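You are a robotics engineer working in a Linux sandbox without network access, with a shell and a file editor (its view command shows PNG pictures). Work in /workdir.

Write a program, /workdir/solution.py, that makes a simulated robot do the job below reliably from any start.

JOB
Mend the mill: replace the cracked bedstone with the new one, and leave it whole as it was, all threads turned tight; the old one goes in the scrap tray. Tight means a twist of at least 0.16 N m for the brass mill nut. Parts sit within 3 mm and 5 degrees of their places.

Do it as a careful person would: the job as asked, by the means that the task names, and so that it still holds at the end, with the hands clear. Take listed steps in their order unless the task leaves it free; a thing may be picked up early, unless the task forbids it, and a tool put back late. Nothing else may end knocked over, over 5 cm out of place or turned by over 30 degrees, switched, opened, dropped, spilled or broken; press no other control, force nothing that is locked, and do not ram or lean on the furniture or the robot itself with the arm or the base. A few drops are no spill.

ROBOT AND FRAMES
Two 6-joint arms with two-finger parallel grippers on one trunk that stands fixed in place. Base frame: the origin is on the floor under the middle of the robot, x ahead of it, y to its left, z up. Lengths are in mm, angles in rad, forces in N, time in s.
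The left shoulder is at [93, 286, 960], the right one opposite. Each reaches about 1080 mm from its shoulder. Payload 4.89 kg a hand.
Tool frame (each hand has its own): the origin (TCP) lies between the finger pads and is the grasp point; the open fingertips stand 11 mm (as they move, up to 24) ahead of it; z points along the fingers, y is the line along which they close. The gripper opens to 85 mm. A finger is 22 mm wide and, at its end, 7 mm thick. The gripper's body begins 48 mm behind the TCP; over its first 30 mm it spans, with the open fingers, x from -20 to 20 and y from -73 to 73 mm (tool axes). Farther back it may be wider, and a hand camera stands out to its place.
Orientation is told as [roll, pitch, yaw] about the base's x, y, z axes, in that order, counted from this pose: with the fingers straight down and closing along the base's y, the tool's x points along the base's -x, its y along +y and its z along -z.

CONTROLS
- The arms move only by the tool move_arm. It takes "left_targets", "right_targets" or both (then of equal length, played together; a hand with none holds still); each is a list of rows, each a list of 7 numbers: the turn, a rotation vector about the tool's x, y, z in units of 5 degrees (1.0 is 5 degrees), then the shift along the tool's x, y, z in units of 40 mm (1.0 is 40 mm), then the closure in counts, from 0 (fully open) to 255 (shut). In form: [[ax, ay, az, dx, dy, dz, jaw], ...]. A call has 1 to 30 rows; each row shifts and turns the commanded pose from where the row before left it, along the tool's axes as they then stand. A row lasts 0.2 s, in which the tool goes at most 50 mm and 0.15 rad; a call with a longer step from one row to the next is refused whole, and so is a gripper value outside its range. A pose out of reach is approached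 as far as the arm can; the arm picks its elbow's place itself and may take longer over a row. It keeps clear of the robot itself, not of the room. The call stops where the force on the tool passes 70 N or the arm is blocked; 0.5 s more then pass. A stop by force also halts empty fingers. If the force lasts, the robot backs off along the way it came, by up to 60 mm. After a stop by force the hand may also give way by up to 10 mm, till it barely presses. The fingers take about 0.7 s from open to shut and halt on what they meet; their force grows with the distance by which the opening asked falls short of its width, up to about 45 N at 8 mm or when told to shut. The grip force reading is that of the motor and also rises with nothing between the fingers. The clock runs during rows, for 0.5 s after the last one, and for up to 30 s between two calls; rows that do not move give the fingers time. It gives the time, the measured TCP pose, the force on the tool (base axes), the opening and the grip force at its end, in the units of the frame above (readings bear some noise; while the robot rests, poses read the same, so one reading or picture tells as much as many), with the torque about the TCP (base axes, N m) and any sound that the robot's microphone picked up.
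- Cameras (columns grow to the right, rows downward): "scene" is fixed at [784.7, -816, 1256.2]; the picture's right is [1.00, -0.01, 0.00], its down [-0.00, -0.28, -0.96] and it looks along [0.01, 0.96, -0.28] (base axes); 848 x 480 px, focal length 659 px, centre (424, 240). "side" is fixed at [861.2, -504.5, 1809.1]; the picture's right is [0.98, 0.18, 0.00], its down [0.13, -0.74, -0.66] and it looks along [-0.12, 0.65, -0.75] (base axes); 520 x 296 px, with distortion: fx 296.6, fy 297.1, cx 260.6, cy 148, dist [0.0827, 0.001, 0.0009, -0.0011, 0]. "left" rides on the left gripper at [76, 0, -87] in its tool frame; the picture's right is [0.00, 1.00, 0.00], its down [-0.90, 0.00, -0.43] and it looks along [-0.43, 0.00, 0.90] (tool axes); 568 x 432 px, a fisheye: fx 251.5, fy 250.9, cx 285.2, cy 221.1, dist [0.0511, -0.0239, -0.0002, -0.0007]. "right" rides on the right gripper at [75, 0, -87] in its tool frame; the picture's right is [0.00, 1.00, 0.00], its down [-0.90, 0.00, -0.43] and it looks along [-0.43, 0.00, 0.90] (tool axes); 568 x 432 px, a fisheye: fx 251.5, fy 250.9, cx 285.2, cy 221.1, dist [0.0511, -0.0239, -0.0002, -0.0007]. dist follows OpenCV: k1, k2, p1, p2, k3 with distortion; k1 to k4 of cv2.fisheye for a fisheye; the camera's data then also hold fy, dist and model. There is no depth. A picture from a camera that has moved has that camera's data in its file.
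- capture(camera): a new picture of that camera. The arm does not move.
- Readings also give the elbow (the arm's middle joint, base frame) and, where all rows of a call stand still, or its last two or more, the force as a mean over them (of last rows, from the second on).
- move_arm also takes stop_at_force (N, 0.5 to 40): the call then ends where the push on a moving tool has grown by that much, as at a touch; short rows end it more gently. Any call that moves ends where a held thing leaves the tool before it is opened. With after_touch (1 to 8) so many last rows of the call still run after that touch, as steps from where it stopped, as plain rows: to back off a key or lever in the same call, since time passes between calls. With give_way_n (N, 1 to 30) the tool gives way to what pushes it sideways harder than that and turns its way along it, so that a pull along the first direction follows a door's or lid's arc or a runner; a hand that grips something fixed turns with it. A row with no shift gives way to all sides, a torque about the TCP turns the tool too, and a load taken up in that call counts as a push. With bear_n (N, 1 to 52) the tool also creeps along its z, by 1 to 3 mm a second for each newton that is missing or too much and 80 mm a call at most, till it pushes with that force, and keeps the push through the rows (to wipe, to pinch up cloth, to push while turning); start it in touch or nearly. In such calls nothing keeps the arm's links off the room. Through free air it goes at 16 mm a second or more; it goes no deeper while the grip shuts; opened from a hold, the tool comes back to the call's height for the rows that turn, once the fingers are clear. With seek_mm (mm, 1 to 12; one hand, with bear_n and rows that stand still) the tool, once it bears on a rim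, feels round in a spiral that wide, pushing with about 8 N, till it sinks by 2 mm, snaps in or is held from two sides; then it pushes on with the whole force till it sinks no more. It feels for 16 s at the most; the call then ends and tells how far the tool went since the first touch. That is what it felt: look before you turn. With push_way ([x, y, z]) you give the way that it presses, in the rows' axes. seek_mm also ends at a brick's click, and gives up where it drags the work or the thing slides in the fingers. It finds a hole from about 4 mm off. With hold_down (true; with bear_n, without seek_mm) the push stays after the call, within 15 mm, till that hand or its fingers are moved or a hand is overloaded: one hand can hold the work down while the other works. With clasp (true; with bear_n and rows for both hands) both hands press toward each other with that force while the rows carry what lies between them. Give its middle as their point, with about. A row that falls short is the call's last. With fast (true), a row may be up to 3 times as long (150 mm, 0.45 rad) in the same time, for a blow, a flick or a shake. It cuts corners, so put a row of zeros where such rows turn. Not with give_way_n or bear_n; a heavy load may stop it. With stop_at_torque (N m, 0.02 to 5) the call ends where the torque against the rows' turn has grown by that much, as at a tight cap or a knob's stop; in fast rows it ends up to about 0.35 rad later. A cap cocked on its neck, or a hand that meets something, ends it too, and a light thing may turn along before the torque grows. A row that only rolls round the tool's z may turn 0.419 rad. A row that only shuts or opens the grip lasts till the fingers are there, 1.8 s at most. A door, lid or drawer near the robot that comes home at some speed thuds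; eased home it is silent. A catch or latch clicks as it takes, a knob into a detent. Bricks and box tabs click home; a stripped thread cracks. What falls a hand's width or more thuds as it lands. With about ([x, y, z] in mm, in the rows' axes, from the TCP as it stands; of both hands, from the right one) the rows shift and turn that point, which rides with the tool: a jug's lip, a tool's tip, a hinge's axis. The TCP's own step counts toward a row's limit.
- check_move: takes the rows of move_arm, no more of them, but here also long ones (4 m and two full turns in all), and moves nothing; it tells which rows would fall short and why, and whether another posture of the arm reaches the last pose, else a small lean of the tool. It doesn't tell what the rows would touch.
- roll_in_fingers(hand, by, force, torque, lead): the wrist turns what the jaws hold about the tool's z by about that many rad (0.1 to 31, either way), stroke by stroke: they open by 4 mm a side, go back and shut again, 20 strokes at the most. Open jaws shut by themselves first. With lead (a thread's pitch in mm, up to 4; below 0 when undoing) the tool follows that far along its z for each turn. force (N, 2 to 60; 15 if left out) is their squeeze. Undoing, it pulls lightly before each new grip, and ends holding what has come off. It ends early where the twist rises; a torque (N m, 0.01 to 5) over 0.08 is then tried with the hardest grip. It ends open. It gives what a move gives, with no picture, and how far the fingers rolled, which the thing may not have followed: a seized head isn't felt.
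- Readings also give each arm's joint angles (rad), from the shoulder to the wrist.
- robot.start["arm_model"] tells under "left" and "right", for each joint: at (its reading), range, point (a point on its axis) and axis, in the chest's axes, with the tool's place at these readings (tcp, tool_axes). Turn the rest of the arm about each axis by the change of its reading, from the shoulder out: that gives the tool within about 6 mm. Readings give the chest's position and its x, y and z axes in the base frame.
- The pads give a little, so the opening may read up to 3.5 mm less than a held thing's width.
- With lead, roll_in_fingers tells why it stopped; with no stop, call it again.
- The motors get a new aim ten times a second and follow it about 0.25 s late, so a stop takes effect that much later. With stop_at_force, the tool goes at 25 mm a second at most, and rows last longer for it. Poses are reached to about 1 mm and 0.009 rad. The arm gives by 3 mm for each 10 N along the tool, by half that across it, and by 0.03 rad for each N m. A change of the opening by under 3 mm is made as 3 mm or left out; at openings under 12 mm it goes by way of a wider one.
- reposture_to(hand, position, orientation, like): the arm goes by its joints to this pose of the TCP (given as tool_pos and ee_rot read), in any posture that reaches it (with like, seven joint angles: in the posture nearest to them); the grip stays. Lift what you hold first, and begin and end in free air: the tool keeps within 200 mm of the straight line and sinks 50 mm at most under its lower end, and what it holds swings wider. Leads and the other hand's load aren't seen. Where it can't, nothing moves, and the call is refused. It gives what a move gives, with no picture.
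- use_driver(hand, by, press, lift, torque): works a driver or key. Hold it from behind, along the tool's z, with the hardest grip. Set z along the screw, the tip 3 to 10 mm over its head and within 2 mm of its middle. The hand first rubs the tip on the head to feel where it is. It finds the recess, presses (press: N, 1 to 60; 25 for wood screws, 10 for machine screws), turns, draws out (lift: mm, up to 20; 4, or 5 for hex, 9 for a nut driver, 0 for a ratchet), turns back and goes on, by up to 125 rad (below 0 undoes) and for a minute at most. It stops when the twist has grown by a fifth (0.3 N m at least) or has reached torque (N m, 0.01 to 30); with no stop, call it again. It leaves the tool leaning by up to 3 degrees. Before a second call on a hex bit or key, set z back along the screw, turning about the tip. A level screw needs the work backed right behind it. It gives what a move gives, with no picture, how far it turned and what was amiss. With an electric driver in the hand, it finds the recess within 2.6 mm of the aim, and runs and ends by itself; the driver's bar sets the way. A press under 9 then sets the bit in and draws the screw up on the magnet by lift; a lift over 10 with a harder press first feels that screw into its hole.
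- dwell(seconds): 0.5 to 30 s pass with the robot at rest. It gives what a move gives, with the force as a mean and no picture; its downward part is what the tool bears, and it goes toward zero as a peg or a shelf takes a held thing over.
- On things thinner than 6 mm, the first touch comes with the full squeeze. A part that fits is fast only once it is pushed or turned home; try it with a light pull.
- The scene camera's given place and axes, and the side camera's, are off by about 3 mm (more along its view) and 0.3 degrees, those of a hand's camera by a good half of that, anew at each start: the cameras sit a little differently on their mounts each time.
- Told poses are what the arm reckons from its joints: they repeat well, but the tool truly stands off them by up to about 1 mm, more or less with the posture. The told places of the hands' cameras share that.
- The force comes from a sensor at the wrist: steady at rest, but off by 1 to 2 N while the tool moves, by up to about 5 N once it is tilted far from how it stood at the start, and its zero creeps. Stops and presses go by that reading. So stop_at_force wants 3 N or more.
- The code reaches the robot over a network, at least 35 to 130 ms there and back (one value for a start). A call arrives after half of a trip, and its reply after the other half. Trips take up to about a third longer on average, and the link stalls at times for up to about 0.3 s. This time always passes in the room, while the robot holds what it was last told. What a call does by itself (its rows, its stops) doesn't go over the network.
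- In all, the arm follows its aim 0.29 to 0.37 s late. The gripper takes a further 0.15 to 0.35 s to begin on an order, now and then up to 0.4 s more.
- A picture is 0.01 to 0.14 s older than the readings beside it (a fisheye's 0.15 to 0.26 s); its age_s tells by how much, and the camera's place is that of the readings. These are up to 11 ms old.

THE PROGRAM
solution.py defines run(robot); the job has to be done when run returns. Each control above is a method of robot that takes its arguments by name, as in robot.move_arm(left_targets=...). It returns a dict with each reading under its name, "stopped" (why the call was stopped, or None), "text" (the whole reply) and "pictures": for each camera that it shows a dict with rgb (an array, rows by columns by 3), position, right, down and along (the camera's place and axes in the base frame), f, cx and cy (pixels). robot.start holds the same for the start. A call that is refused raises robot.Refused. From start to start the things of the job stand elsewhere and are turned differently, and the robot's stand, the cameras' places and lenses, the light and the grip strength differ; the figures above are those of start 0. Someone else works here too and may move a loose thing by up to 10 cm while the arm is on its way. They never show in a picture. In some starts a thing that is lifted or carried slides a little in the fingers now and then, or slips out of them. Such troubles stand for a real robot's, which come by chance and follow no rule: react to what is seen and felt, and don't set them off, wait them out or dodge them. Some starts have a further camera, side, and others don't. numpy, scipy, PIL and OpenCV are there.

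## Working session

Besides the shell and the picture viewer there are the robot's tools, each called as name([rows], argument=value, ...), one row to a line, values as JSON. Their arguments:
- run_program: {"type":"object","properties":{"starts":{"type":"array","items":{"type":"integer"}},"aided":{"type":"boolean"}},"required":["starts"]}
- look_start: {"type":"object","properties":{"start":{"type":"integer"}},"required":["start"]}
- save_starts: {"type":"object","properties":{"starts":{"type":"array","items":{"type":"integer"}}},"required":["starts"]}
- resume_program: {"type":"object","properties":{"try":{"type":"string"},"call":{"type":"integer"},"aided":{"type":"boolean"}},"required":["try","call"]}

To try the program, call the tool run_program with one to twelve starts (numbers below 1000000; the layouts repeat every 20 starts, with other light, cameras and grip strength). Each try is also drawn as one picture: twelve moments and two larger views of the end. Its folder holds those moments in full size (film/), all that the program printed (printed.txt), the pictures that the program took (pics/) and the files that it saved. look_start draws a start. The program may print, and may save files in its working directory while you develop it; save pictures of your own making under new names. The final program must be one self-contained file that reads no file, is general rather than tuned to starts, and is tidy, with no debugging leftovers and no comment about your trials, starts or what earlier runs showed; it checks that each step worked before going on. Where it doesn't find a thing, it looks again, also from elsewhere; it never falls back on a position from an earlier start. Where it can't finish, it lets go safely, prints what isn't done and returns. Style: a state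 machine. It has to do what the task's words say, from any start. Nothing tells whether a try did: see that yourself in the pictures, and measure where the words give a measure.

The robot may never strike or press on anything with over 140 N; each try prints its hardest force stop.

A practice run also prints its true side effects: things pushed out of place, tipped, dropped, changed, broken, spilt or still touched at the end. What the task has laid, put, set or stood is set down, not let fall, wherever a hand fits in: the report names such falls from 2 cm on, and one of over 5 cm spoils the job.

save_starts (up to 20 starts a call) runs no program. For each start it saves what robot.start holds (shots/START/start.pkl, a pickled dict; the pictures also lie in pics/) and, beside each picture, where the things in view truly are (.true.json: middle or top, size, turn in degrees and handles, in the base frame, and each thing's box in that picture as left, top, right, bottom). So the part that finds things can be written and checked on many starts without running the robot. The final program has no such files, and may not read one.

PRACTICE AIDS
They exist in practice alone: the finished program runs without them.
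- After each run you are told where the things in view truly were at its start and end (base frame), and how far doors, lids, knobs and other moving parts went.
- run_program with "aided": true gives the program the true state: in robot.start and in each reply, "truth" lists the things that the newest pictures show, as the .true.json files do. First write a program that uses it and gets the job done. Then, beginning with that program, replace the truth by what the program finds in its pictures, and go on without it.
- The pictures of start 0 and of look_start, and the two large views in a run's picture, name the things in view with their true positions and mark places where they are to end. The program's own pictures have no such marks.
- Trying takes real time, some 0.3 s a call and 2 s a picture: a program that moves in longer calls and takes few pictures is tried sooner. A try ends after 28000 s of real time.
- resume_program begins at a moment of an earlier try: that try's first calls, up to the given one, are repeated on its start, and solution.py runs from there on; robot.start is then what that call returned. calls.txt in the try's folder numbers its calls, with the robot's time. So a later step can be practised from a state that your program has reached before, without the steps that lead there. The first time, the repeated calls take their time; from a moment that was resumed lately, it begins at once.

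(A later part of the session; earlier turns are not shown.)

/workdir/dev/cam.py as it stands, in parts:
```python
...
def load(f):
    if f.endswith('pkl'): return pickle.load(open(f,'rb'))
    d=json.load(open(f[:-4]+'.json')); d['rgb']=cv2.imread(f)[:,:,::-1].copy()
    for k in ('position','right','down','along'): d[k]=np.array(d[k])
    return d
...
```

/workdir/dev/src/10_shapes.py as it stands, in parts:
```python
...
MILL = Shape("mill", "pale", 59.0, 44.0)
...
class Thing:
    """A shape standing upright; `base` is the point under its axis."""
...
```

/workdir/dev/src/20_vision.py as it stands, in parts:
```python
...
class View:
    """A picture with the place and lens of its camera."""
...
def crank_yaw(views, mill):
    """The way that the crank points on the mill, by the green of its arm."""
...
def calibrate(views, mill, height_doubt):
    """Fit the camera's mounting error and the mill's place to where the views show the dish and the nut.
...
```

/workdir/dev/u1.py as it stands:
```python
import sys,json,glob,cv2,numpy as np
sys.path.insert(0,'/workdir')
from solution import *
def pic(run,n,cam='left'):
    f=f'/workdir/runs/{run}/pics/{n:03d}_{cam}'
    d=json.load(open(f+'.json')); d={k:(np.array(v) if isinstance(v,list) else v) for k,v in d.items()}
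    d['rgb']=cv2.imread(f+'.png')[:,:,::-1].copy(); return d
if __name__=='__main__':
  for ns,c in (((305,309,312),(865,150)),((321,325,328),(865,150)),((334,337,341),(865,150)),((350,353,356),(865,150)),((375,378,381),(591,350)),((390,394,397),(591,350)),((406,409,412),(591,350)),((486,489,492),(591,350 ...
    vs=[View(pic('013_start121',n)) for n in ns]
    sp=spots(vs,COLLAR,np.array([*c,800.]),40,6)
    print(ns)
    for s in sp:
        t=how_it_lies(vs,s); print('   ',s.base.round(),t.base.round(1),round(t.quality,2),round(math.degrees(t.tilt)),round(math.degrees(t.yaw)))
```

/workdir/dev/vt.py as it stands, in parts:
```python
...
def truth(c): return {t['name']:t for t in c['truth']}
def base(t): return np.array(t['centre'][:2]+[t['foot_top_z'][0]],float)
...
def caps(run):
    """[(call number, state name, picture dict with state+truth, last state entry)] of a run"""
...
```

View /tmp/m2.png

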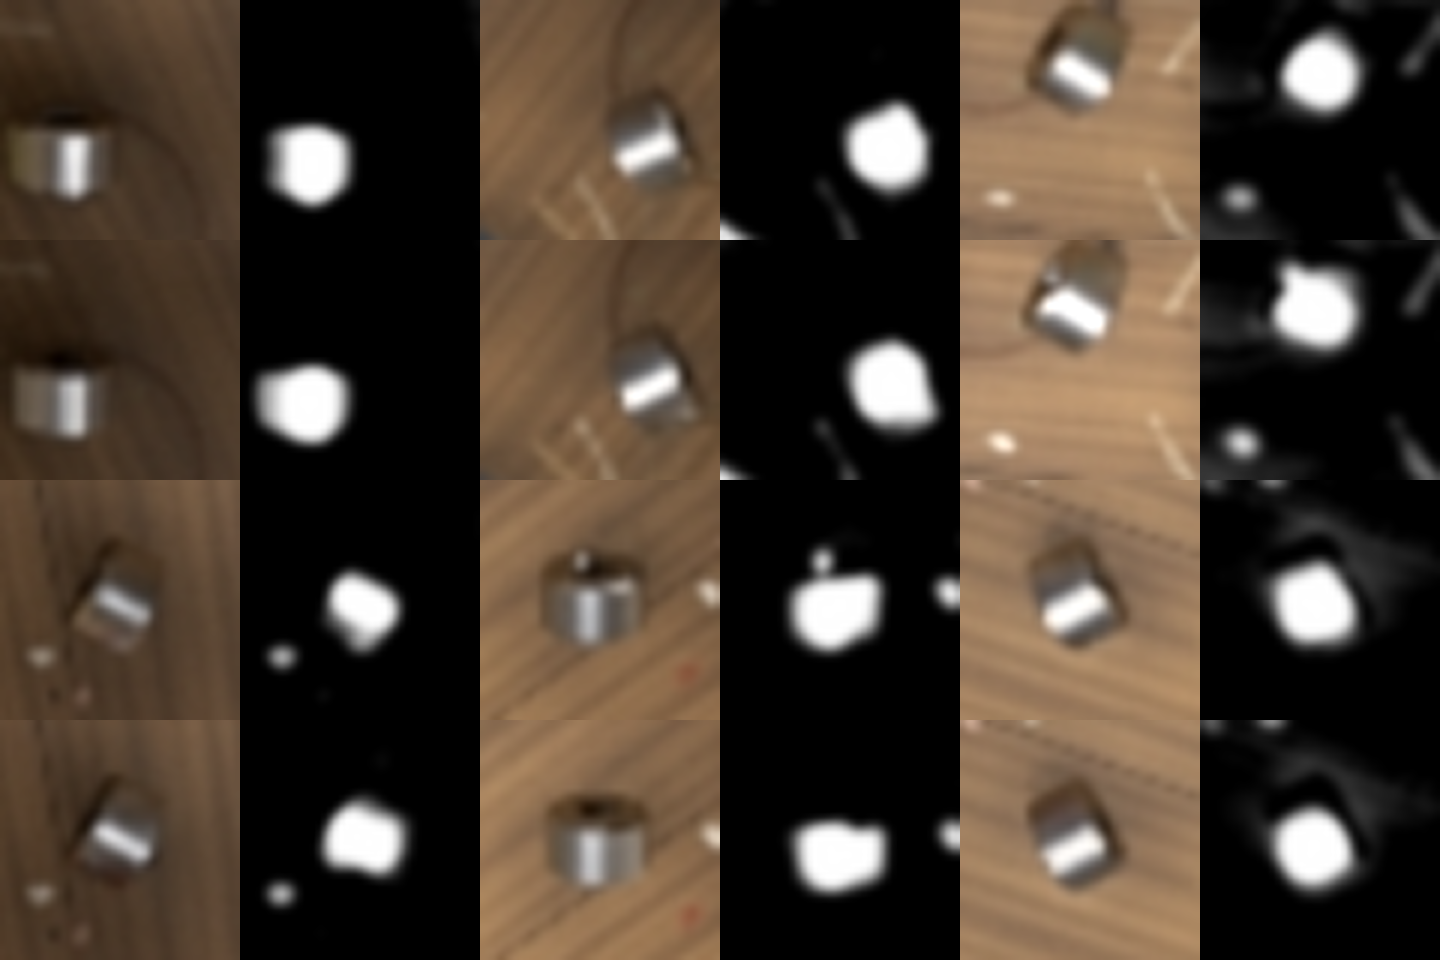

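View /workdir/runs/013_start126/film.png

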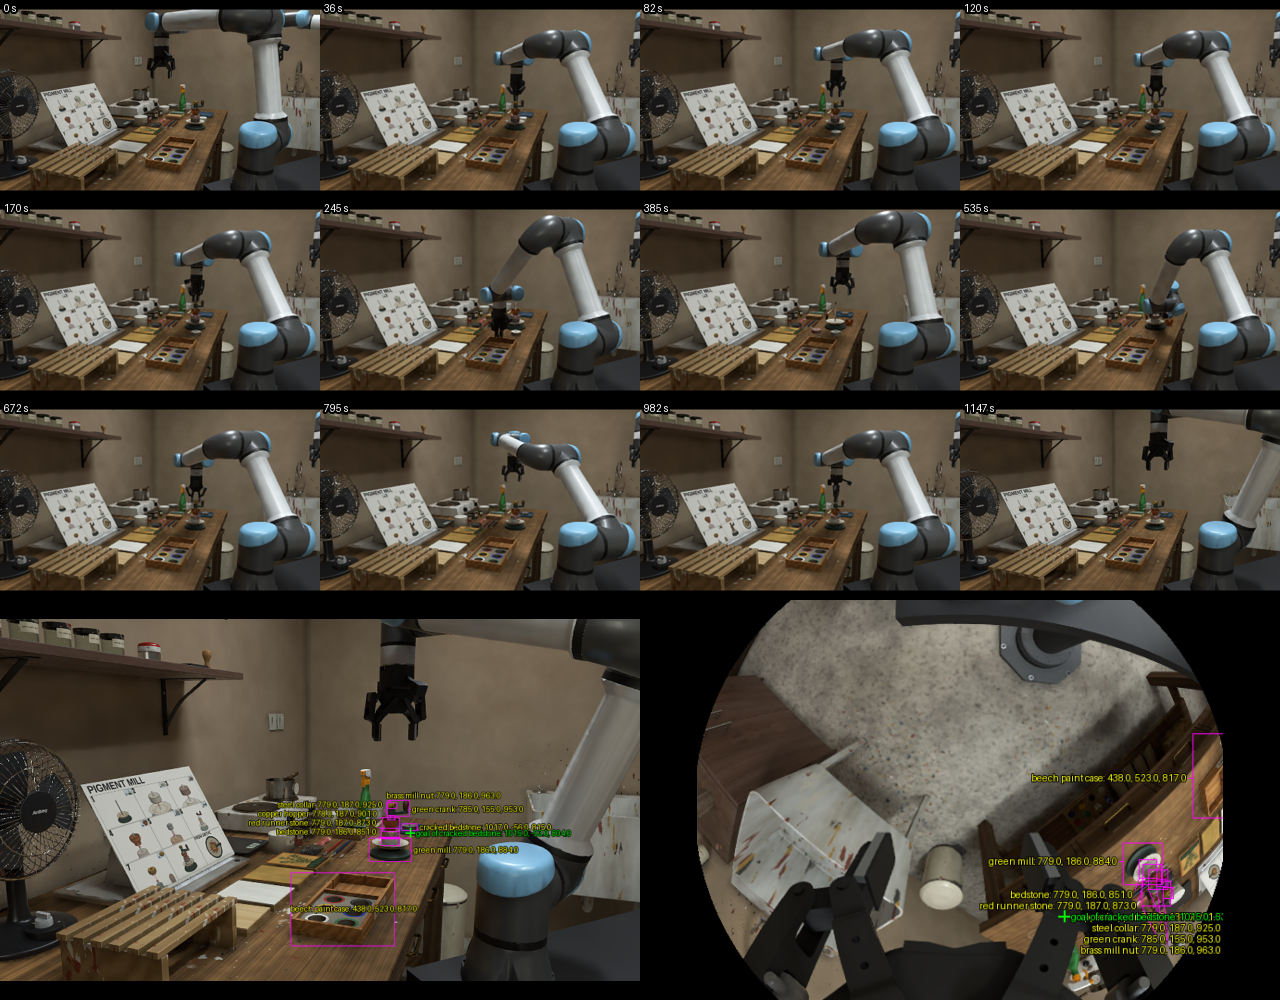

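```bash
cd /workdir/dev; cat wrap.py sab2.py vt.py; cat t8.py t9.py | head -80; python3 - <<'E'
import pickle
d=pickle.load(open('drops.pkl','rb')); print(type(d),len(d)); print(d[0] if isinstance(d,list) else list(d)[:5])
E
```

```text
# ======== development wrapper (never in the final program)
import pickle as _pk, traceback as _tb
_LOG = []
class _Spy:
    def __init__(s, r): s._r = r; s.start = r.start; s.Refused = r.Refused; _pk.dump(dict(r.start), open('start.pkl', 'wb'))
    def __getattr__(s, n):
        f = getattr(s._r, n)
        def call(**k):
            rep = f(**k)
            _LOG.append(dict(kind='call', name=n, args=k, reply={a: b for a, b in rep.items() if a != 'pictures'}))
            return rep
        return call
def _plain(job):
    b = job.bench
    return dict(things={s.name: (t.base, t.yaw, t.quality, t.tilt) for s, t in b.things.items()} if b else {}, carried=job.turn,
                errand=job.errand and (job.errand.arm.name, job.errand.shape.name, job.errand.take.lean, job.errand.goal.name), mounts={n: h.mount for n, h in job.hands.items()}, hand=job.hand and job.hand.name)
def _trace(name):
    f = getattr(Job, name)
    def g(job, *a, **k):
        _LOG.append(dict(kind='state', name=name, **_plain(job)))
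        try: return f(job, *a, **k)
        except Trouble as e:
            _LOG.append(dict(kind='trouble', name=name, text=str(e), **_plain(job))); raise
    setattr(Job, name, g)
for _s in State:
    if hasattr(Job, _s.name.lower()): _trace(_s.name.lower())
def run(robot):
    job = Job(_Spy(robot))
    try: job.run()
    except Exception: print(_tb.format_exc()[-700:])
    finally:
        _LOG.append(dict(kind='state', name='end', **_plain(job))); _pk.dump(_LOG, open('log.pkl', 'wb'))

# ---- throwaway: let parts fall, so that the real recovery runs
MOST_TROUBLES=14; MOST_ERRANDS=90
_rng=None; _dropped=set(); _lay=Job.lay_down; _thread=Job.thread_on
def _fall(job, pose):
    hand, shape = job.hand, job.errand.shape
    _dropped.add(shape); _LOG.append(dict(kind='state', name='drop', **_plain(job)))
    hand.travel(pose)
    d = _rng.uniform(1.2,1.55) if job.errand.put.lean>0.5 else _rng.uniform(0.3,0.75)
    hand.move(replace(pose, lean=pose.lean+(-d if job.errand.put.lean>0.5 else d)))
    hand.set_width(job.errand.put.wide); job.robot.dwell(seconds=1)
    raise Trouble('let fall on purpose')
def _lay2(job):
    global _rng
    if _rng is None: _rng=np.random.default_rng(int(abs(job.bench.mill.base[0])*1000))
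    e=job.errand
    if e.shape in _dropped or e.tipping or _rng.random()>{NUT:0.8,HOPPER:0.7,CRANK:0.5}.get(e.shape,0.35): return _lay(job)
    hold = job.planner.park(job.hand.arm, e.put, e.onward, job.turn)
    _fall(job, hold.pose.shifted((_rng.uniform(22,30) if e.put.lean>0.5 else _rng.uniform(45,85))*UP))
Job.lay_down=_lay2; _trace('lay_down')
import sys,glob,time,pickle,json; sys.path.insert(0,'/workdir/dev')
from cam import load
exec(''.join(open(f).read() for f in sorted(glob.glob('/workdir/dev/src/[1-6]*.py'))))
np.set_printoptions(precision=1,suppress=True,linewidth=200)
TD=np.diag([-1.0,1,-1])
def mkview(c,st=None,h=None):
    v=View(c); st=st or c.get('state')
    if c.get('model')=='fisheye':
        if h is None: h=min(('left','right'),key=lambda h:np.linalg.norm(c['position']-np.array(st[h+'_tool_pos'])))
        p=np.array(st[h+'_tool_pos']); R=Rotation.from_euler('xyz',st[h+'_ee_rot']).as_matrix()@TD
        v.cover([p+b@R.T for b in hand_bodies(max(0,st[h+'_opening']))]); v.p,v.R,v.opening=p,R,st[h+'_opening']
    return v
def truth(c): return {t['name']:t for t in c['truth']}
def base(t): return np.array(t['centre'][:2]+[t['foot_top_z'][0]],float)
def draw(v,things,sc=1):
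    im=cv2.resize(np.ascontiguousarray(v.picture['rgb'][:,:,::-1]),None,fx=sc,fy=sc,interpolation=cv2.INTER_CUBIC)
    for t in things:
        if t is None: continue
        for P,_,_ in t.outline(v.eye):
            for u in v.project(P): cv2.circle(im,tuple(((u+.5)*sc-.5).round().astype(int).tolist()),1,(255,0,255),-1)
    return im
def caps(run):
    """[(call number, state name, picture dict with state+truth, last state entry)] of a run"""
    r=sorted(glob.glob('/workdir/runs/%s*'%run))[0]; L=pickle.load(open(r+'/log.pkl','rb'))
    fs=[f for f in sorted(glob.glob(r+'/pics/*.png'),key=lambda f:int(f.split('/')[-1].split('_')[0])) if '/000_' not in f]; out=[]; n=0; se=None
    for e in L:
        if e['kind']!='call': se=e; continue
        n+=1
        if e['name']!='capture': last=e['reply']
        else:
            c=load(fs[len(out)]); c['state']=last; c['truth']=e['reply'].get('truth') or []; c['hand']=e['args']['camera']; c['file']=fs[len(out)]; out.append((n,se['name'],c,se))
    return out,L
from vt import *
SH={s.name:s for s in [MILL,TRAY,NEW_STONE,*WORN_STACK]}
D=pickle.load(open('drops.pkl','rb')); ims=[]
sel=sys.argv[1] if len(sys.argv)>1 else ''
for d in sorted(D,key=lambda d:(d['name'],d['t']['tilt'])):
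    sh=SH[d['name']]
    if sel not in d['name']: continue
    vs=[mkview(c,h=c['hand']) for c in d['cs']]
    for v in vs: v.remount(d['mount'])
    c=np.r_[d['t']['centre'][:2],d['se']['things']['mill'][0][2]]
    t0=time.time(); F=locate_fallen(vs[1:],sh,c-(31*heading(np.radians(d['t']['yaw'])) if sh is CRANK else 0),25); t1=time.time()-t0
    b=best_of(F)
    if b is None: print(d['run'],d['name'][:6],d['t']['tilt'],'NONE'); continue
    q={}
    for f in F: k=round(math.degrees(f.tilt)); q[k]=max(q.get(k,0),f.quality)
    mid=b.placed([np.array([31,0,22.]) if sh is CRANK else sh.height/2*UP])[0]
    F1=best_of(locate_fallen(vs[:1],sh,c+[30,30,0],200)); 
    ok=abs(abs(math.degrees(b.tilt))-d['t']['tilt'])<20 or (d['t']['tilt']==180 and 180 not in sh.rests and b.tilt==0)
    print(d['run'],d['name'][:6],d['t']['tilt'],'' if ok else 'WRONG',' '.join('%d:%.2f'%kv for kv in q.items()),'err',mid-d['t']['centre'],'far %.0f q%.2f'%(apart(F1.base,b.base),F1.quality) if F1 else 'far none','%.1fs'%t1)
    if d['t']['tilt'] and len(ims)<32:
        v=vs[2]; u=v.project(mid).round().astype(int)*3; w=140 if sh is CRANK else 100
        ims.append(cv2.resize(draw(v,[b],3)[u[1]-w:u[1]+w,u[0]-w:u[0]+w],(180,180)))
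while len(ims)%8: ims.append(ims[0]*0)
cv2.imwrite('/workdir/v/m.png',np.vstack([np.hstack(ims[i:i+8]) for i in range(0,len(ims),8)]))
# offline: search + righting plans on the drop data
from vt import *
SH={s.name:s for s in [MILL,TRAY,NEW_STONE,*WORN_STACK]}
D=pickle.load(open('drops.pkl','rb')); cache={}
for d in D:
    if d['run'] not in cache:
        C,L=caps('007_start'+d['run']); se=[e for e in L if e['kind']=='state' and e['name']=='choose'][0]
        vs=[mkview(c,h=c['hand']) for n,s,c,_ in C[:5]]; del vs[1]
        for v in vs: v.remount(se['mounts'][se['hand']])
        cache[d['run']]=Bench(vs,[Thing(SH[k],*v) for k,v in se['things'].items()]),pickle.load(open('/workdir/runs/007_start%s/start.pkl'%d['run'],'rb')),se['hand']
    B,st,mh=cache[d['run']]; sh=SH[d['name']]
    B.things={SH[k]:Thing(SH[k],*v) for k,v in d['se']['things'].items()}; B.stack=[s for s in WORN_STACK if s in B.things and apart(B.things[s].base,B.mill.base)<1]
    J=Job.__new__(Job); J.bench=B; out=[]
    c=np.r_[d['t']['centre'][:2],B.level]
    for cs in (d['cs'][1:],d['cs'][:1]):
        it=iter(cs)
        def lf(*a):
            c=next(it); v=mkview(c,h=c['hand']); v.remount(d['mount']); return v
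        J.look_from=lf; t0=time.time()
        p=J.spot_part(sh,c+[20,20,0],[()]*len(cs),200); out.append(p)
    p=out[0]; msg=''
    if p and p.tilt:
        B.note(p); arms=[Arm(n,st) for n in (('left','right') if mh=='left' else ('right','left'))]; P=Planner(B,*arms); t0=time.time()
        e=P.righting(p); msg='%s lean %.2f>%.2f cost %.1f pick %.1f pt %s %.1fs'%('main' if e.arm is arms[0] else 'OTHER',e.take.lean,e.put.lean,e.cost,P.pick(e.arm,e.take).strain,e.take.point,time.time()-t0)
    f=lambda p: 'none' if not p else 't%.0f q%.2f d%.0f'%(math.degrees(p.tilt),p.quality,apart(p.base+(31*heading(p.yaw) if sh is CRANK else 0),c))
    if msg or not p or apart(p.base,c)>35 or not out[1] or apart(out[1].base,p.base)>10 or d['t']['tilt'] not in (0,180): print(d['run'],d['name'][:6],d['t']['tilt'],f(p),'| far',f(out[1]),'|',msg)
<class 'list'> 57
{'run': '54', 'name': 'nut', 't': {'name': 'brass mill nut', 'centre': [651.0, 301.0, 808.0], 'size': [30.0, 30.0, 16.0], 'yaw': 167.0, 'tilt': 180, 'foot_top_z': [800.0, 816.0]}, 'cs': [{'position': array([ 630.6,  260.5, 1186.9]), 'right': array([-0.8546,  0.5194,  0.0036]), 'down': array([0.4702, 0.7708, 0.4297]), 'along': array([ 0.2204,  0.369 , -0.9029]), 'f': 251.5, 'cx': 285.2, 'cy': 221.1, 'fy': 250.9, 'dist': [0.0511, -0.0239, -0.0002, -0.0007], 'model': 'fisheye', 'age_s': 0.187, 'rgb': array([[[1, 0, 1],
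        [0, 0, 0],
        [0, 1, 1],
        ...,
        [0, 0, 0],
        [1, 1, 1],
        [2, 2, 2]],

       [[1, 0, 1],
        [1, 0, 1],
        [0, 0, 1],
        ...,
        [0, 0, 0],
        [1, 0, 0],
        [0, 0, 1]],

       [[0, 0, 1],
        [0, 0, 0],
        [0, 0, 0],
        ...,
        [1, 0, 1],
        [1, 0, 0],
        [0, 0, 0]],

       ...,

       [[0, 0, 0],
        [0, 0, 0],
        [0, 0, 0],
        ...,
        [0, 0, 0],
        [0, 0, 0],
        [1, 0, 0]],

       [[1, 0, 0],
        [0, 1, 0],
        [0, 0, 0],
        ...,
        [0, 0, 0],
        [1, 1, 1],
        [1, 0, 0]],

       [[1, 1, 1],
        [0, 1, 1],
        [1, 1, 1],
        ...,
        [1, 2, 1],
        [2, 2, 1],
        [0, 0, 0]]], shape=(432, 568, 3), dtype=uint8), 'state': {'stopped': None, 'text': "t: 151.0\nleft_tool_pos: [669.2, 325.7, 1099.6]\nleft_ee_rot: [0.003, 0.0, 1.024]\nleft_wrist_force: [-0.3, -0.3, -0.3]\nleft_ft_torque: [0.02, -0.02, 0.0]\nleft_opening: 45.9\nleft_grip_force: 0.0\nleft_joint angles: [-0.065, 0.265, 0.0, 1.377, 1.641, 1.573, 0.96]\nleft_elbow: [172.1, 420.0, 1370.0]\nright_tool_pos: [420.1, -420.5, 1199.5]\nright_ee_rot: [0.0, 0.0, 0.0]\nright_wrist_force: [-0.2, -0.5, 0.3]\nright_ft_torque: [0.06, -0.03, 0.01]\nright_opening: 85.1\nright_grip_force: 0.0\nright_joint angles: [-0.382, -0.358, 0.0, 1.714, 1.356, 1.571, -0.382]\nright_elbow: [-75.9, -357.9, 1358.0]\nleft joints allow a turn about the tool's z of: [4.014, -2.094]\nchest position: [-0.1, 0.1, 960.1]\nchest axes: [[1.0, 0.0, 0.0001], [0.0, 1.0, 0.0], [-0.0001, 0.0, 1.0]]", 't': 151.0, 'left_tool_pos': [669.2, 325.7, 1099.6], 'left_ee_rot': [0.003, 0.0, 1.024], 'left_wrist_force': [-0.3, -0.3, -0.3], 'left_ft_torque': [0.02, -0.02, 0.0], 'left_opening':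 45.9, 'left_grip_force': 0.0, 'left_joint angles': [-0.065, 0.265, 0.0, 1.377, 1.641, 1.573, 0.96], 'left_elbow': [172.1, 420.0, 1370.0], 'right_tool_pos': [420.1, -420.5, 1199.5], 'right_ee_rot': [0.0, 0.0, 0.0], 'right_wrist_force': [-0.2, -0.5, 0.3], 'right_ft_torque': [0.06, -0.03, 0.01], 'right_opening': 85.1, 'right_grip_force': 0.0, 'right_joint angles': [-0.382, -0.358, 0.0, 1.714, 1.356, 1.571, -0.382], 'right_elbow': [-75.9, -357.9, 1358.0], "left joints allow a turn about the tool's z of": [4.014, -2.094], 'chest position': [-0.1, 0.1, 960.1], 'chest axes': [[1.0, 0.0, 0.0001], [0.0, 1.0, 0.0], [-0.0001, 0.0, 1.0]], 'truth': [{'name': 'green mill', 'centre': [767.0, 259.0, 884.0], 'size': [132.0, 132.0, 168.0], 'yaw': -87.0, 'tilt': 0, 'foot_top_z': [800.0, 968.0]}, {'name': 'bedstone', 'centre': [865.0, 104.0, 811.0], 'size': [56.0, 56.0, 22.0], 'yaw': -95.0, 'tilt': 0, 'foot_top_z': [800.0, 822.0]}, {'name': 'red runner stone', 'centre': [767.0, 259.0, 873.0], 'size': [56.0, 56.0, 22.0], 'yaw': -87.0, 'tilt': 0, 'foot_top_z': [862.0, 884.0]}, {'name': 'copper hopper', 'centre': [767.0, 259.0, 901.0], 'size': [54.0, 54.0, 34.0], 'yaw': -87.0, 'tilt': 0, 'foot_top_z': [884.0, 918.0]}, {'name': 'steel collar', 'centre': [767.0, 259.0, 925.0], 'size': [24.0, 24.0, 14.0], 'yaw': -87.0, 'tilt': 0, 'foot_top_z': [918.0, 932.0]}, {'name': 'green crank', 'centre': [768.0, 227.0, 952.0], 'size': [87.0, 26.0, 44.0], 'yaw': -87.0, 'tilt': 5, 'foot_top_z': [927.0, 978.0]}, {'name': 'brass mill nut', 'centre': [651.0, 301.0, 808.0], 'size': [30.0, 30.0, 16.0], 'yaw': 167.0, 'tilt': 180, 'foot_top_z': [800.0, 816.0]}, {'name': 'cracked bedstone', 'centre': [767.0, 259.0, 851.0], 'size': [56.0, 56.0, 22.0], 'yaw': -87.0, 'tilt': 0, 'foot_top_z': [840.0, 862.0]}, {'name': 'scrap',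 'top': [979.0, 53.0, 804.0], 'size': [124.0, 104.0], 'yaw': 45.0}, {'name': 'agate burnisher', 'centre': [833.0, 395.0, 806.0], 'size': [176.0, 12.0, 12.0], 'yaw': 135.0, 'tilt': 1, 'foot_top_z': [799.0, 813.0]}, {'name': 'varnish brush', 'centre': [862.0, 406.0, 806.0], 'size': [225.0, 12.0, 12.0], 'yaw': 135.0, 'tilt': 1, 'foot_top_z': [798.0, 813.0]}, {'name': 'bole brush', 'centre': [880.0, 428.0, 805.0], 'size': [220.0, 11.0, 11.0], 'yaw': 135.0, 'tilt': 1, 'foot_top_z': [799.0, 812.0]}, {'name': 'flat gesso brush', 'centre': [916.0, 463.0, 808.0], 'size': [220.0, 51.0, 17.0], 'yaw': 135.0, 'tilt': 0, 'foot_top_z': [800.0, 817.0], 'handles': [[961.0, 418.0, 808.0]]}, {'name': 'finished olive panel', 'centre': [764.0, 601.0, 809.0], 'size': [120.0, 160.0, 18.0], 'yaw': -47.0, 'tilt': 0, 'foot_top_z': [800.0, 818.0]}, {'name': 'sanding block', 'centre': [997.0, 304.0, 815.0], 'size': [110.0, 62.0, 30.0], 'yaw': 45.0, 'tilt': 0, 'foot_top_z': [800.0, 830.0]}, {'name': 'gesso lid', 'centre': [930.0, 590.0, 858.0], 'size': [89.0, 89.0, 11.0], 'yaw': -45.0, 'tilt': 0, 'foot_top_z': [852.0, 863.0]}]}, 'truth': [{'name': 'green mill', 'centre': [767.0, 259.0, 884.0], 'size': [132.0, 132.0, 168.0], 'yaw': -87.0, 'tilt': 0, 'foot_top_z': [800.0, 968.0]}, {'name': 'bedstone', 'centre': [865.0, 104.0, 811.0], 'size': [56.0, 56.0, 22.0], 'yaw': -95.0, 'tilt': 0, 'foot_top_z': [800.0, 822.0]}, {'name': 'red runner stone', 'centre': [767.0, 259.0, 873.0], 'size': [56.0, 56.0, 22.0], 'yaw': -87.0, 'tilt': 0, 'foot_top_z': [862.0, 884.0]}, {'name': 'copper hopper', 'centre': [767.0, 259.0, 901.0], 'size': [54.0, 54.0, 34.0], 'yaw': -87.0, 'tilt': 0, 'foot_top_z': [884.0, 918.0]}, {'name': 'steel collar', 'centre': [767.0, 259.0, 925.0], 'size': [24.0, 24.0, 14.0], 'yaw': -87.0, 'tilt':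 0, 'foot_top_z': [918.0, 932.0]}, {'name': 'green crank', 'centre': [768.0, 227.0, 952.0], 'size': [87.0, 26.0, 44.0], 'yaw': -87.0, 'tilt': 5, 'foot_top_z': [927.0, 978.0]}, {'name': 'brass mill nut', 'centre': [651.0, 301.0, 808.0], 'size': [30.0, 30.0, 16.0], 'yaw': 167.0, 'tilt': 180, 'foot_top_z': [800.0, 816.0]}, {'name': 'cracked bedstone', 'centre': [767.0, 259.0, 851.0], 'size': [56.0, 56.0, 22.0], 'yaw': -87.0, 'tilt': 0, 'foot_top_z': [840.0, 862.0]}, {'name': 'scrap', 'top': [979.0, 53.0, 804.0], 'size': [124.0, 104.0], 'yaw': 45.0}, {'name': 'agate burnisher', 'centre': [833.0, 395.0, 806.0], 'size': [176.0, 12.0, 12.0], 'yaw': 135.0, 'tilt': 1, 'foot_top_z': [799.0, 813.0]}, {'name': 'varnish brush', 'centre': [862.0, 406.0, 806.0], 'size': [225.0, 12.0, 12.0], 'yaw': 135.0, 'tilt': 1, 'foot_top_z': [798.0, 813.0]}, {'name': 'bole brush', 'centre': [880.0, 428.0, 805.0], 'size': [220.0, 11.0, 11.0], 'yaw': 135.0, 'tilt': 1, 'foot_top_z': [799.0, 812.0]}, {'name': 'flat gesso brush', 'centre': [916.0, 463.0, 808.0], 'size': [220.0, 51.0, 17.0], 'yaw': 135.0, 'tilt': 0, 'foot_top_z': [800.0, 817.0], 'handles': [[961.0, 418.0, 808.0]]}, {'name': 'finished olive panel', 'centre': [764.0, 601.0, 809.0], 'size': [120.0, 160.0, 18.0], 'yaw': -47.0, 'tilt': 0, 'foot_top_z': [800.0, 818.0]}, {'name': 'sanding block', 'centre': [997.0, 304.0, 815.0], 'size': [110.0, 62.0, 30.0], 'yaw': 45.0, 'tilt': 0, 'foot_top_z': [800.0, 830.0]}, {'name': 'gesso lid', 'centre': [930.0, 590.0, 858.0], 'size': [89.0, 89.0, 11.0], 'yaw': -45.0, 'tilt': 0, 'foot_top_z': [852.0, 863.0]}], 'hand': 'left', 'file': '/workdir/runs/007_start54/pics/102_left.png'}, {'position': array([ 705.8,  210.9, 1092.4]), 'right': array([-0.8523, -0.5231,  0.0012]), 'down': array([-0.4723,  0.7704,  0.4282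]), 'along': array([-0.2249,  0.3644, -0.9037]), 'f': 251.5, 'cx': 285.2, 'cy': 221.1, 'fy': 250.9, 'dist': [0.0511, -0.0239, -0.0002, -0.0007], 'model': 'fisheye', 'age_s': 0.211, 'rgb': array([[[1, 0, 0],
< truncated lines 187-282 >
...1.573, 0.005], 'left_elbow': [149.0, 415.1, 1376.0], 'right_tool_pos': [420.0, -420.5, 1199.5], 'right_ee_rot': [0.0, 0.0, 0.0], 'right_wrist_force': [0.3, -0.5, -0.3], 'right_ft_torque': [0.07, 0.01, 0.02], 'right_opening': 85.1, 'right_grip_force': 0.1, 'right_joint angles': [-0.382, -0.358, 0.0, 1.714, 1.356, 1.571, -0.382], 'right_elbow': [-75.9, -357.9, 1358.0], "left joints allow a turn about the tool's z of": [2.967, -2.967], 'chest position': [-0.1, 0.1, 960.1], 'chest axes': [[1.0, 0.0, 0.0], [0.0, 1.0, 0.0], [0.0, 0.0, 1.0]], 'truth': [{'name': 'green mill', 'centre': [767.0, 259.0, 884.0], 'size': [132.0, 132.0, 168.0], 'yaw': -87.0, 'tilt': 0, 'foot_top_z': [800.0, 968.0]}, {'name': 'bedstone', 'centre': [865.0, 104.0, 811.0], 'size': [56.0, 56.0, 22.0], 'yaw': -95.0, 'tilt': 0, 'foot_top_z': [800.0, 822.0]}, {'name': 'red runner stone', 'centre': [767.0, 259.0, 873.0], 'size': [56.0, 56.0, 22.0], 'yaw': -87.0, 'tilt': 0, 'foot_top_z': [862.0, 884.0]}, {'name': 'copper hopper', 'centre': [767.0, 259.0, 901.0], 'size': [54.0, 54.0, 34.0], 'yaw': -87.0, 'tilt': 0, 'foot_top_z': [884.0, 918.0]}, {'name': 'steel collar', 'centre': [767.0, 259.0, 925.0], 'size': [24.0, 24.0, 14.0], 'yaw': -87.0, 'tilt': 0, 'foot_top_z': [918.0, 932.0]}, {'name': 'green crank', 'centre': [768.0, 227.0, 952.0], 'size': [87.0, 26.0, 44.0], 'yaw': -87.0, 'tilt': 5, 'foot_top_z': [927.0, 978.0]}, {'name': 'brass mill nut', 'centre': [651.0, 301.0, 808.0], 'size': [30.0, 30.0, 16.0], 'yaw': 167.0, 'tilt': 180, 'foot_top_z': [800.0, 816.0]}, {'name': 'cracked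 bedstone', 'centre': [767.0, 259.0, 851.0], 'size': [56.0, 56.0, 22.0], 'yaw': -87.0, 'tilt': 0, 'foot_top_z': [840.0, 862.0]}, {'name': 'scrap', 'top': [979.0, 53.0, 804.0], 'size': [124.0, 104.0], 'yaw': 45.0}, {'name': 'agate burnisher', 'centre': [833.0, 395.0, 806.0], 'size': [176.0, 12.0, 12.0], 'yaw': 135.0, 'tilt': 1, 'foot_top_z': [799.0, 813.0]}, {'name': 'varnish brush', 'centre': [862.0, 406.0, 806.0], 'size': [225.0, 12.0, 12.0], 'yaw': 135.0, 'tilt': 1, 'foot_top_z': [798.0, 813.0]}, {'name': 'bole brush', 'centre': [880.0, 428.0, 805.0], 'size': [220.0, 11.0, 11.0], 'yaw': 135.0, 'tilt': 1, 'foot_top_z': [799.0, 812.0]}, {'name': 'card drawer', 'centre': [790.0, 369.0, 670.0], 'handles': [[621.0, 200.0, 693.0]], 'moves': 'slides', 'axis': [-0.71, -0.71, 0.0], 'now': 0.0, 'shut_open': [0.0, 340.0]}, {'name': 'finished olive panel', 'centre': [764.0, 601.0, 809.0], 'size': [120.0, 160.0, 18.0], 'yaw': -47.0, 'tilt': 0, 'foot_top_z': [800.0, 818.0]}, {'name': 'flat gesso brush', 'centre': [916.0, 463.0, 808.0], 'size': [220.0, 51.0, 17.0], 'yaw': 135.0, 'tilt': 0, 'foot_top_z': [800.0, 817.0], 'handles': [[961.0, 418.0, 808.0]]}, {'name': 'sanding block', 'centre': [997.0, 304.0, 815.0], 'size': [110.0, 62.0, 30.0], 'yaw': 45.0, 'tilt': 0, 'foot_top_z': [800.0, 830.0]}]}, 'truth': [{'name': 'green mill', 'centre': [767.0, 259.0, 884.0], 'size': [132.0, 132.0, 168.0], 'yaw': -87.0, 'tilt': 0, 'foot_top_z': [800.0, 968.0]}, {'name': 'bedstone', 'centre': [865.0, 104.0, 811.0], 'size': [56.0, 56.0, 22.0], 'yaw': -95.0, 'tilt': 0, 'foot_top_z': [800.0, 822.0]}, {'name': 'red runner stone', 'centre': [767.0, 259.0, 873.0], 'size': [56.0, 56.0, 22.0], 'yaw': -87.0, 'tilt': 0, 'foot_top_z': [862.0, 884.0]}, {'name': 'copper hopper', 'centre': [767.0, 259.0, 901.0],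 'size': [54.0, 54.0, 34.0], 'yaw': -87.0, 'tilt': 0, 'foot_top_z': [884.0, 918.0]}, {'name': 'steel collar', 'centre': [767.0, 259.0, 925.0], 'size': [24.0, 24.0, 14.0], 'yaw': -87.0, 'tilt': 0, 'foot_top_z': [918.0, 932.0]}, {'name': 'green crank', 'centre': [768.0, 227.0, 952.0], 'size': [87.0, 26.0, 44.0], 'yaw': -87.0, 'tilt': 5, 'foot_top_z': [927.0, 978.0]}, {'name': 'brass mill nut', 'centre': [651.0, 301.0, 808.0], 'size': [30.0, 30.0, 16.0], 'yaw': 167.0, 'tilt': 180, 'foot_top_z': [800.0, 816.0]}, {'name': 'cracked bedstone', 'centre': [767.0, 259.0, 851.0], 'size': [56.0, 56.0, 22.0], 'yaw': -87.0, 'tilt': 0, 'foot_top_z': [840.0, 862.0]}, {'name': 'scrap', 'top': [979.0, 53.0, 804.0], 'size': [124.0, 104.0], 'yaw': 45.0}, {'name': 'agate burnisher', 'centre': [833.0, 395.0, 806.0], 'size': [176.0, 12.0, 12.0], 'yaw': 135.0, 'tilt': 1, 'foot_top_z': [799.0, 813.0]}, {'name': 'varnish brush', 'centre': [862.0, 406.0, 806.0], 'size': [225.0, 12.0, 12.0], 'yaw': 135.0, 'tilt': 1, 'foot_top_z': [798.0, 813.0]}, {'name': 'bole brush', 'centre': [880.0, 428.0, 805.0], 'size': [220.0, 11.0, 11.0], 'yaw': 135.0, 'tilt': 1, 'foot_top_z': [799.0, 812.0]}, {'name': 'card drawer', 'centre': [790.0, 369.0, 670.0], 'handles': [[621.0, 200.0, 693.0]], 'moves': 'slides', 'axis': [-0.71, -0.71, 0.0], 'now': 0.0, 'shut_open': [0.0, 340.0]}, {'name': 'finished olive panel', 'centre': [764.0, 601.0, 809.0], 'size': [120.0, 160.0, 18.0], 'yaw': -47.0, 'tilt': 0, 'foot_top_z': [800.0, 818.0]}, {'name': 'flat gesso brush', 'centre': [916.0, 463.0, 808.0], 'size': [220.0, 51.0, 17.0], 'yaw': 135.0, 'tilt': 0, 'foot_top_z': [800.0, 817.0], 'handles': [[961.0, 418.0, 808.0]]}, {'name': 'sanding block', 'centre': [997.0, 304.0, 815.0], 'size': [110.0, 62.0, 30.0], 'yaw': 45.0, 'tilt':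 0, 'foot_top_z': [800.0, 830.0]}], 'hand': 'left', 'file': '/workdir/runs/007_start54/pics/110_left.png'}, {'position': array([ 701.8,  391.5, 1091.8]), 'right': array([ 0.8764, -0.4815, -0.0015]), 'down': array([-0.4351, -0.7932,  0.426 ]), 'along': array([-0.2064, -0.3727, -0.9047]), 'f': 251.5, 'cx': 285.2, 'cy': 221.1, 'fy': 250.9, 'dist': [0.0511, -0.0239, -0.0002, -0.0007], 'model': 'fisheye', 'age_s': 0.198, 'rgb': array([[[1, 0, 1],
        [0, 1, 0],
        [0, 1, 0],
        ...,
        [1, 1, 1],
        [0, 1, 1],
        [1, 1, 1]],

       [[1, 1, 1],
        [1, 2, 1],
        [1, 1, 1],
        ...,
        [0, 1, 0],
        [0, 0, 0],
        [1, 2, 2]],

       [[0, 0, 0],
        [1, 1, 1],
        [1, 2, 1],
        ...,
        [0, 0, 0],
        [0, 0, 0],
        [0, 1, 0]],

       ...,

       [[1, 1, 1],
        [0, 0, 0],
        [1, 1, 1],
        ...,
        [1, 1, 1],
        [0, 0, 0],
        [0, 0, 0]],

       [[1, 0, 0],
        [2, 0, 1],
        [1, 0, 1],
        ...,
        [1, 0, 0],
        [0, 0, 0],
        [0, 1, 0]],

       [[0, 0, 0],
        [1, 0, 0],
        [0, 0, 0],
        ...,
        [0, 0, 0],
        [0, 0, 0],
        [1, 2, 2]]], shape=(432, 568, 3), dtype=uint8), 'state': {'stopped': None, 'text': "t: 166.6\nleft_tool_pos: [666.0, 326.8, 1004.3]\nleft_ee_rot: [0.0, 0.005, -2.073]\nleft_wrist_force: [0.0, -0.2, 0.2]\nleft_ft_torque: [0.01, 0.01, 0.0]\nleft_opening: 45.9\nleft_grip_force: 0.1\nleft_joint angles: [-0.066, 0.298, 0.0, 1.585, 1.885, 1.576, -2.14]\nleft_elbow: [184.8, 421.1, 1365.9]\nright_tool_pos: [420.0, -420.5, 1199.5]\nright_ee_rot: [0.0, 0.0, 0.0]\nright_wrist_force: [0.5, -0.3, 0.0]\nright_ft_torque: [0.03, 0.07, 0.0]\nright_opening: 85.1\nright_grip_force: 0.0\nright_joint angles: [-0.382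, -0.358, 0.0, 1.714, 1.356, 1.571, -0.382]\nright_elbow: [-75.9, -357.9, 1358.0]\nleft joints allow a turn about the tool's z of: [0.873, -5.061]\nchest position: [-0.1, 0.1, 960.1]\nchest axes: [[1.0, 0.0, 0.0], [0.0, 1.0, 0.0], [0.0, 0.0, 1.0]]", 't': 166.6, 'left_tool_pos': [666.0, 326.8, 1004.3], 'left_ee_rot': [0.0, 0.005, -2.073], 'left_wrist_force': [0.0, -0.2, 0.2], 'left_ft_torque': [0.01, 0.01, 0.0], 'left_opening': 45.9, 'left_grip_force': 0.1, 'left_joint angles': [-0.066, 0.298, 0.0, 1.585, 1.885, 1.576, -2.14], 'left_elbow': [184.8, 421.1, 1365.9], 'right_tool_pos': [420.0, -420.5, 1199.5], 'right_ee_rot': [0.0, 0.0, 0.0], 'right_wrist_force': [0.5, -0.3, 0.0], 'right_ft_torque': [0.03, 0.07, 0.0], 'right_opening': 85.1, 'right_grip_force': 0.0, 'right_joint angles': [-0.382, -0.358, 0.0, 1.714, 1.356, 1.571, -0.382], 'right_elbow': [-75.9, -357.9, 1358.0], "left joints allow a turn about the tool's z of": [0.873, -5.061], 'chest position': [-0.1, 0.1, 960.1], 'chest axes': [[1.0, 0.0, 0.0], [0.0, 1.0, 0.0], [0.0, 0.0, 1.0]], 'truth': [{'name': 'green mill', 'centre': [767.0, 259.0, 884.0], 'size': [132.0, 132.0, 168.0], 'yaw': -87.0, 'tilt': 0, 'foot_top_z': [800.0, 968.0]}, {'name': 'bedstone', 'centre': [865.0, 104.0, 811.0], 'size': [56.0, 56.0, 22.0], 'yaw': -95.0, 'tilt': 0, 'foot_top_z': [800.0, 822.0]}, {'name': 'red runner stone', 'centre': [767.0, 259.0, 873.0], 'size': [56.0, 56.0, 22.0], 'yaw': -87.0, 'tilt': 0, 'foot_top_z': [862.0, 884.0]}, {'name': 'copper hopper', 'centre': [767.0, 259.0, 901.0], 'size': [54.0, 54.0, 34.0], 'yaw': -87.0, 'tilt': 0, 'foot_top_z': [884.0, 918.0]}, {'name': 'steel collar', 'centre': [767.0, 259.0, 925.0], 'size': [24.0, 24.0, 14.0], 'yaw': -87.0, 'tilt': 0, 'foot_top_z': [918.0, 932.0]}, {'name': 'green crank',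 'centre': [768.0, 227.0, 952.0], 'size': [87.0, 26.0, 44.0], 'yaw': -87.0, 'tilt': 5, 'foot_top_z': [927.0, 978.0]}, {'name': 'brass mill nut', 'centre': [651.0, 301.0, 808.0], 'size': [30.0, 30.0, 16.0], 'yaw': 167.0, 'tilt': 180, 'foot_top_z': [800.0, 816.0]}, {'name': 'cracked bedstone', 'centre': [767.0, 259.0, 851.0], 'size': [56.0, 56.0, 22.0], 'yaw': -87.0, 'tilt': 0, 'foot_top_z': [840.0, 862.0]}, {'name': 'scrap', 'top': [979.0, 53.0, 804.0], 'size': [124.0, 104.0], 'yaw': 45.0}, {'name': 'agate burnisher', 'centre': [833.0, 395.0, 806.0], 'size': [176.0, 12.0, 12.0], 'yaw': 135.0, 'tilt': 1, 'foot_top_z': [799.0, 813.0]}, {'name': 'varnish brush', 'centre': [862.0, 406.0, 806.0], 'size': [225.0, 12.0, 12.0], 'yaw': 135.0, 'tilt': 1, 'foot_top_z': [798.0, 813.0]}, {'name': 'bole brush', 'centre': [880.0, 428.0, 805.0], 'size': [220.0, 11.0, 11.0], 'yaw': 135.0, 'tilt': 1, 'foot_top_z': [799.0, 812.0]}, {'name': 'flat gesso brush', 'centre': [916.0, 463.0, 808.0], 'size': [220.0, 51.0, 17.0], 'yaw': 135.0, 'tilt': 0, 'foot_top_z': [800.0, 817.0], 'handles': [[961.0, 418.0, 808.0]]}, {'name': 'finished olive panel', 'centre': [764.0, 601.0, 809.0], 'size': [120.0, 160.0, 18.0], 'yaw': -47.0, 'tilt': 0, 'foot_top_z': [800.0, 818.0]}, {'name': 'card drawer', 'centre': [790.0, 369.0, 670.0], 'handles': [[621.0, 200.0, 693.0]], 'moves': 'slides', 'axis': [-0.71, -0.71, 0.0], 'now': 0.0, 'shut_open': [0.0, 340.0]}, {'name': 'sanding block', 'centre': [997.0, 304.0, 815.0], 'size': [110.0, 62.0, 30.0], 'yaw': 45.0, 'tilt': 0, 'foot_top_z': [800.0, 830.0]}]}, 'truth': [{'name': 'green mill', 'centre': [767.0, 259.0, 884.0], 'size': [132.0, 132.0, 168.0], 'yaw': -87.0, 'tilt': 0, 'foot_top_z': [800.0, 968.0]}, {'name': 'bedstone', 'centre': [865.0, 104.0, 811.0], 'size':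 [56.0, 56.0, 22.0], 'yaw': -95.0, 'tilt': 0, 'foot_top_z': [800.0, 822.0]}, {'name': 'red runner stone', 'centre': [767.0, 259.0, 873.0], 'size': [56.0, 56.0, 22.0], 'yaw': -87.0, 'tilt': 0, 'foot_top_z': [862.0, 884.0]}, {'name': 'copper hopper', 'centre': [767.0, 259.0, 901.0], 'size': [54.0, 54.0, 34.0], 'yaw': -87.0, 'tilt': 0, 'foot_top_z': [884.0, 918.0]}, {'name': 'steel collar', 'centre': [767.0, 259.0, 925.0], 'size': [24.0, 24.0, 14.0], 'yaw': -87.0, 'tilt': 0, 'foot_top_z': [918.0, 932.0]}, {'name': 'green crank', 'centre': [768.0, 227.0, 952.0], 'size': [87.0, 26.0, 44.0], 'yaw': -87.0, 'tilt': 5, 'foot_top_z': [927.0, 978.0]}, {'name': 'brass mill nut', 'centre': [651.0, 301.0, 808.0], 'size': [30.0, 30.0, 16.0], 'yaw': 167.0, 'tilt': 180, 'foot_top_z': [800.0, 816.0]}, {'name': 'cracked bedstone', 'centre': [767.0, 259.0, 851.0], 'size': [56.0, 56.0, 22.0], 'yaw': -87.0, 'tilt': 0, 'foot_top_z': [840.0, 862.0]}, {'name': 'scrap', 'top': [979.0, 53.0, 804.0], 'size': [124.0, 104.0], 'yaw': 45.0}, {'name': 'agate burnisher', 'centre': [833.0, 395.0, 806.0], 'size': [176.0, 12.0, 12.0], 'yaw': 135.0, 'tilt': 1, 'foot_top_z': [799.0, 813.0]}, {'name': 'varnish brush', 'centre': [862.0, 406.0, 806.0], 'size': [225.0, 12.0, 12.0], 'yaw': 135.0, 'tilt': 1, 'foot_top_z': [798.0, 813.0]}, {'name': 'bole brush', 'centre': [880.0, 428.0, 805.0], 'size': [220.0, 11.0, 11.0], 'yaw': 135.0, 'tilt': 1, 'foot_top_z': [799.0, 812.0]}, {'name': 'flat gesso brush', 'centre': [916.0, 463.0, 808.0], 'size': [220.0, 51.0, 17.0], 'yaw': 135.0, 'tilt': 0, 'foot_top_z': [800.0, 817.0], 'handles': [[961.0, 418.0, 808.0]]}, {'name': 'finished olive panel', 'centre': [764.0, 601.0, 809.0], 'size': [120.0, 160.0, 18.0], 'yaw': -47.0, 'tilt': 0, 'foot_top_z': [800.0, 818.0]}, {'name':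 'card drawer', 'centre': [790.0, 369.0, 670.0], 'handles': [[621.0, 200.0, 693.0]], 'moves': 'slides', 'axis': [-0.71, -0.71, 0.0], 'now': 0.0, 'shut_open': [0.0, 340.0]}, {'name': 'sanding block', 'centre': [997.0, 304.0, 815.0], 'size': [110.0, 62.0, 30.0], 'yaw': 45.0, 'tilt': 0, 'foot_top_z': [800.0, 830.0]}], 'hand': 'left', 'file': '/workdir/runs/007_start54/pics/113_left.png'}], 'mount': array([ 1.20272711e+00,  2.44459249e-01,  1.71166885e+00, -4.33057821e-04,
        1.90480677e-03,  9.85303541e-04]), 'se': {'kind': 'state', 'name': 'drop', 'things': {'mill': (array([766.62624332, 257.83970311, 799.70074296]), 0.0, 0.0), 'cracked bedstone': (array([766.62624332, 257.83970311, 839.70074296]), np.float64(-1.5184364492350664), 0.0), 'runner stone': (array([766.62624332, 257.83970311, 861.70074296]), np.float64(-1.5184364492350664), 0.0), 'hopper': (array([766.62624332, 257.83970311, 883.70074296]), np.float64(-1.5184364492350664), 0.0), 'collar': (array([766.62624332, 257.83970311, 917.70074296]), np.float64(-1.5184364492350664), 0.0), 'crank': (array([766.62624332, 257.83970311, 931.70074296]), np.float64(-1.5184364492350664), 0.0), 'new bedstone': (array([863.32624332, 103.83970311, 799.70074296]), np.float64(0.0), 0.8774213146060387), 'scrap tray': (array([978.92624332,  52.33970311, 799.70074296]), np.float64(0.7853981633974483), 0.8858260033835827)}, 'carried': ('nut', np.float64(-4.227436449235066)), 'errand': ('left', 'nut', 0.0, 'BENCH'), 'mounts': {'left': array([ 1.20272711e+00,  2.44459249e-01,  1.71166885e+00, -4.33057821e-04,
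        1.90480677e-03,  9.85303541e-04]), 'right': array([0., 0., 0., 0., 0., 0.])}, 'hand': 'left'}}
```

```bash
cd /workdir/dev; cat > u2.py <<'E'
from vt import *
out=[]
for r in sorted(glob.glob('/workdir/runs/0*')):
    nm=r.split('/')[-1]
    if not 6<=int(nm[:3])<=12: continue
    try: C,L=caps(nm)
    except Exception as e: print(nm,'err',str(e)[:60]); continue
    for n,s,c,se in C:
        t=truth(c).get('steel collar')
        if t and 60<t['tilt']<120 and t['centre'][2]<816:
            c={k:v for k,v in c.items() if k!='truth'}; c['state']={k:v for k,v in c['state'].items() if k not in('truth','text')}
            out.append(dict(run=nm,n=n,state=s,c=c,t=t,mount=se['mounts'][c['hand']],level=se['things']['mill'][0][2]))
pickle.dump(out,open('collars.pkl','wb'))
import collections
g=collections.defaultdict(list)
for o in out: g[o['run'],tuple(o['t']['centre']),o['t']['yaw']].append(o['n'])
for k,v in g.items(): print(k,v)
E
timeout 550 python3 u2.py 2>&1 | cut -c1-200 | head -40
```

```text
(no output)
```

```bash
cd /workdir/dev; cat > u3.py <<'E'
from u1 import *
import os
run=sys.argv[1]; m=np.array([float(sys.argv[2]),float(sys.argv[3]),800.])
ns=sorted(int(os.path.basename(f)[:3]) for f in glob.glob(f'/workdir/runs/{run}/pics/*_left.json'))[1:]
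P={n:json.load(open(f'/workdir/runs/{run}/pics/{n:03d}_left.json'))['position'] for n in ns}
idx=[i for i,n in enumerate(ns) if np.linalg.norm(np.array(P[n])-P[ns[3]])<12]
for i in idx:
    grp=ns[i-3:i+2]; vs=[View(pic(run,n)) for n in grp]
    mount,mill=calibrate(vs,Thing(MILL,m),0.3)
    print(grp,round(math.degrees(crank_yaw(vs,mill)),1),mill.base.round(1))
E
python3 u3.py 013_start126 779 186
```

```text
[6, 10, 13, 17, 21] -76.0 [778.9 186.8 800. ]
[426, 429, 433, 436, 439] -82.0 [778.7 187.1 800. ]
[590, 593, 596, 599, 602] -79.0 [778.8 187.2 800. ]
```

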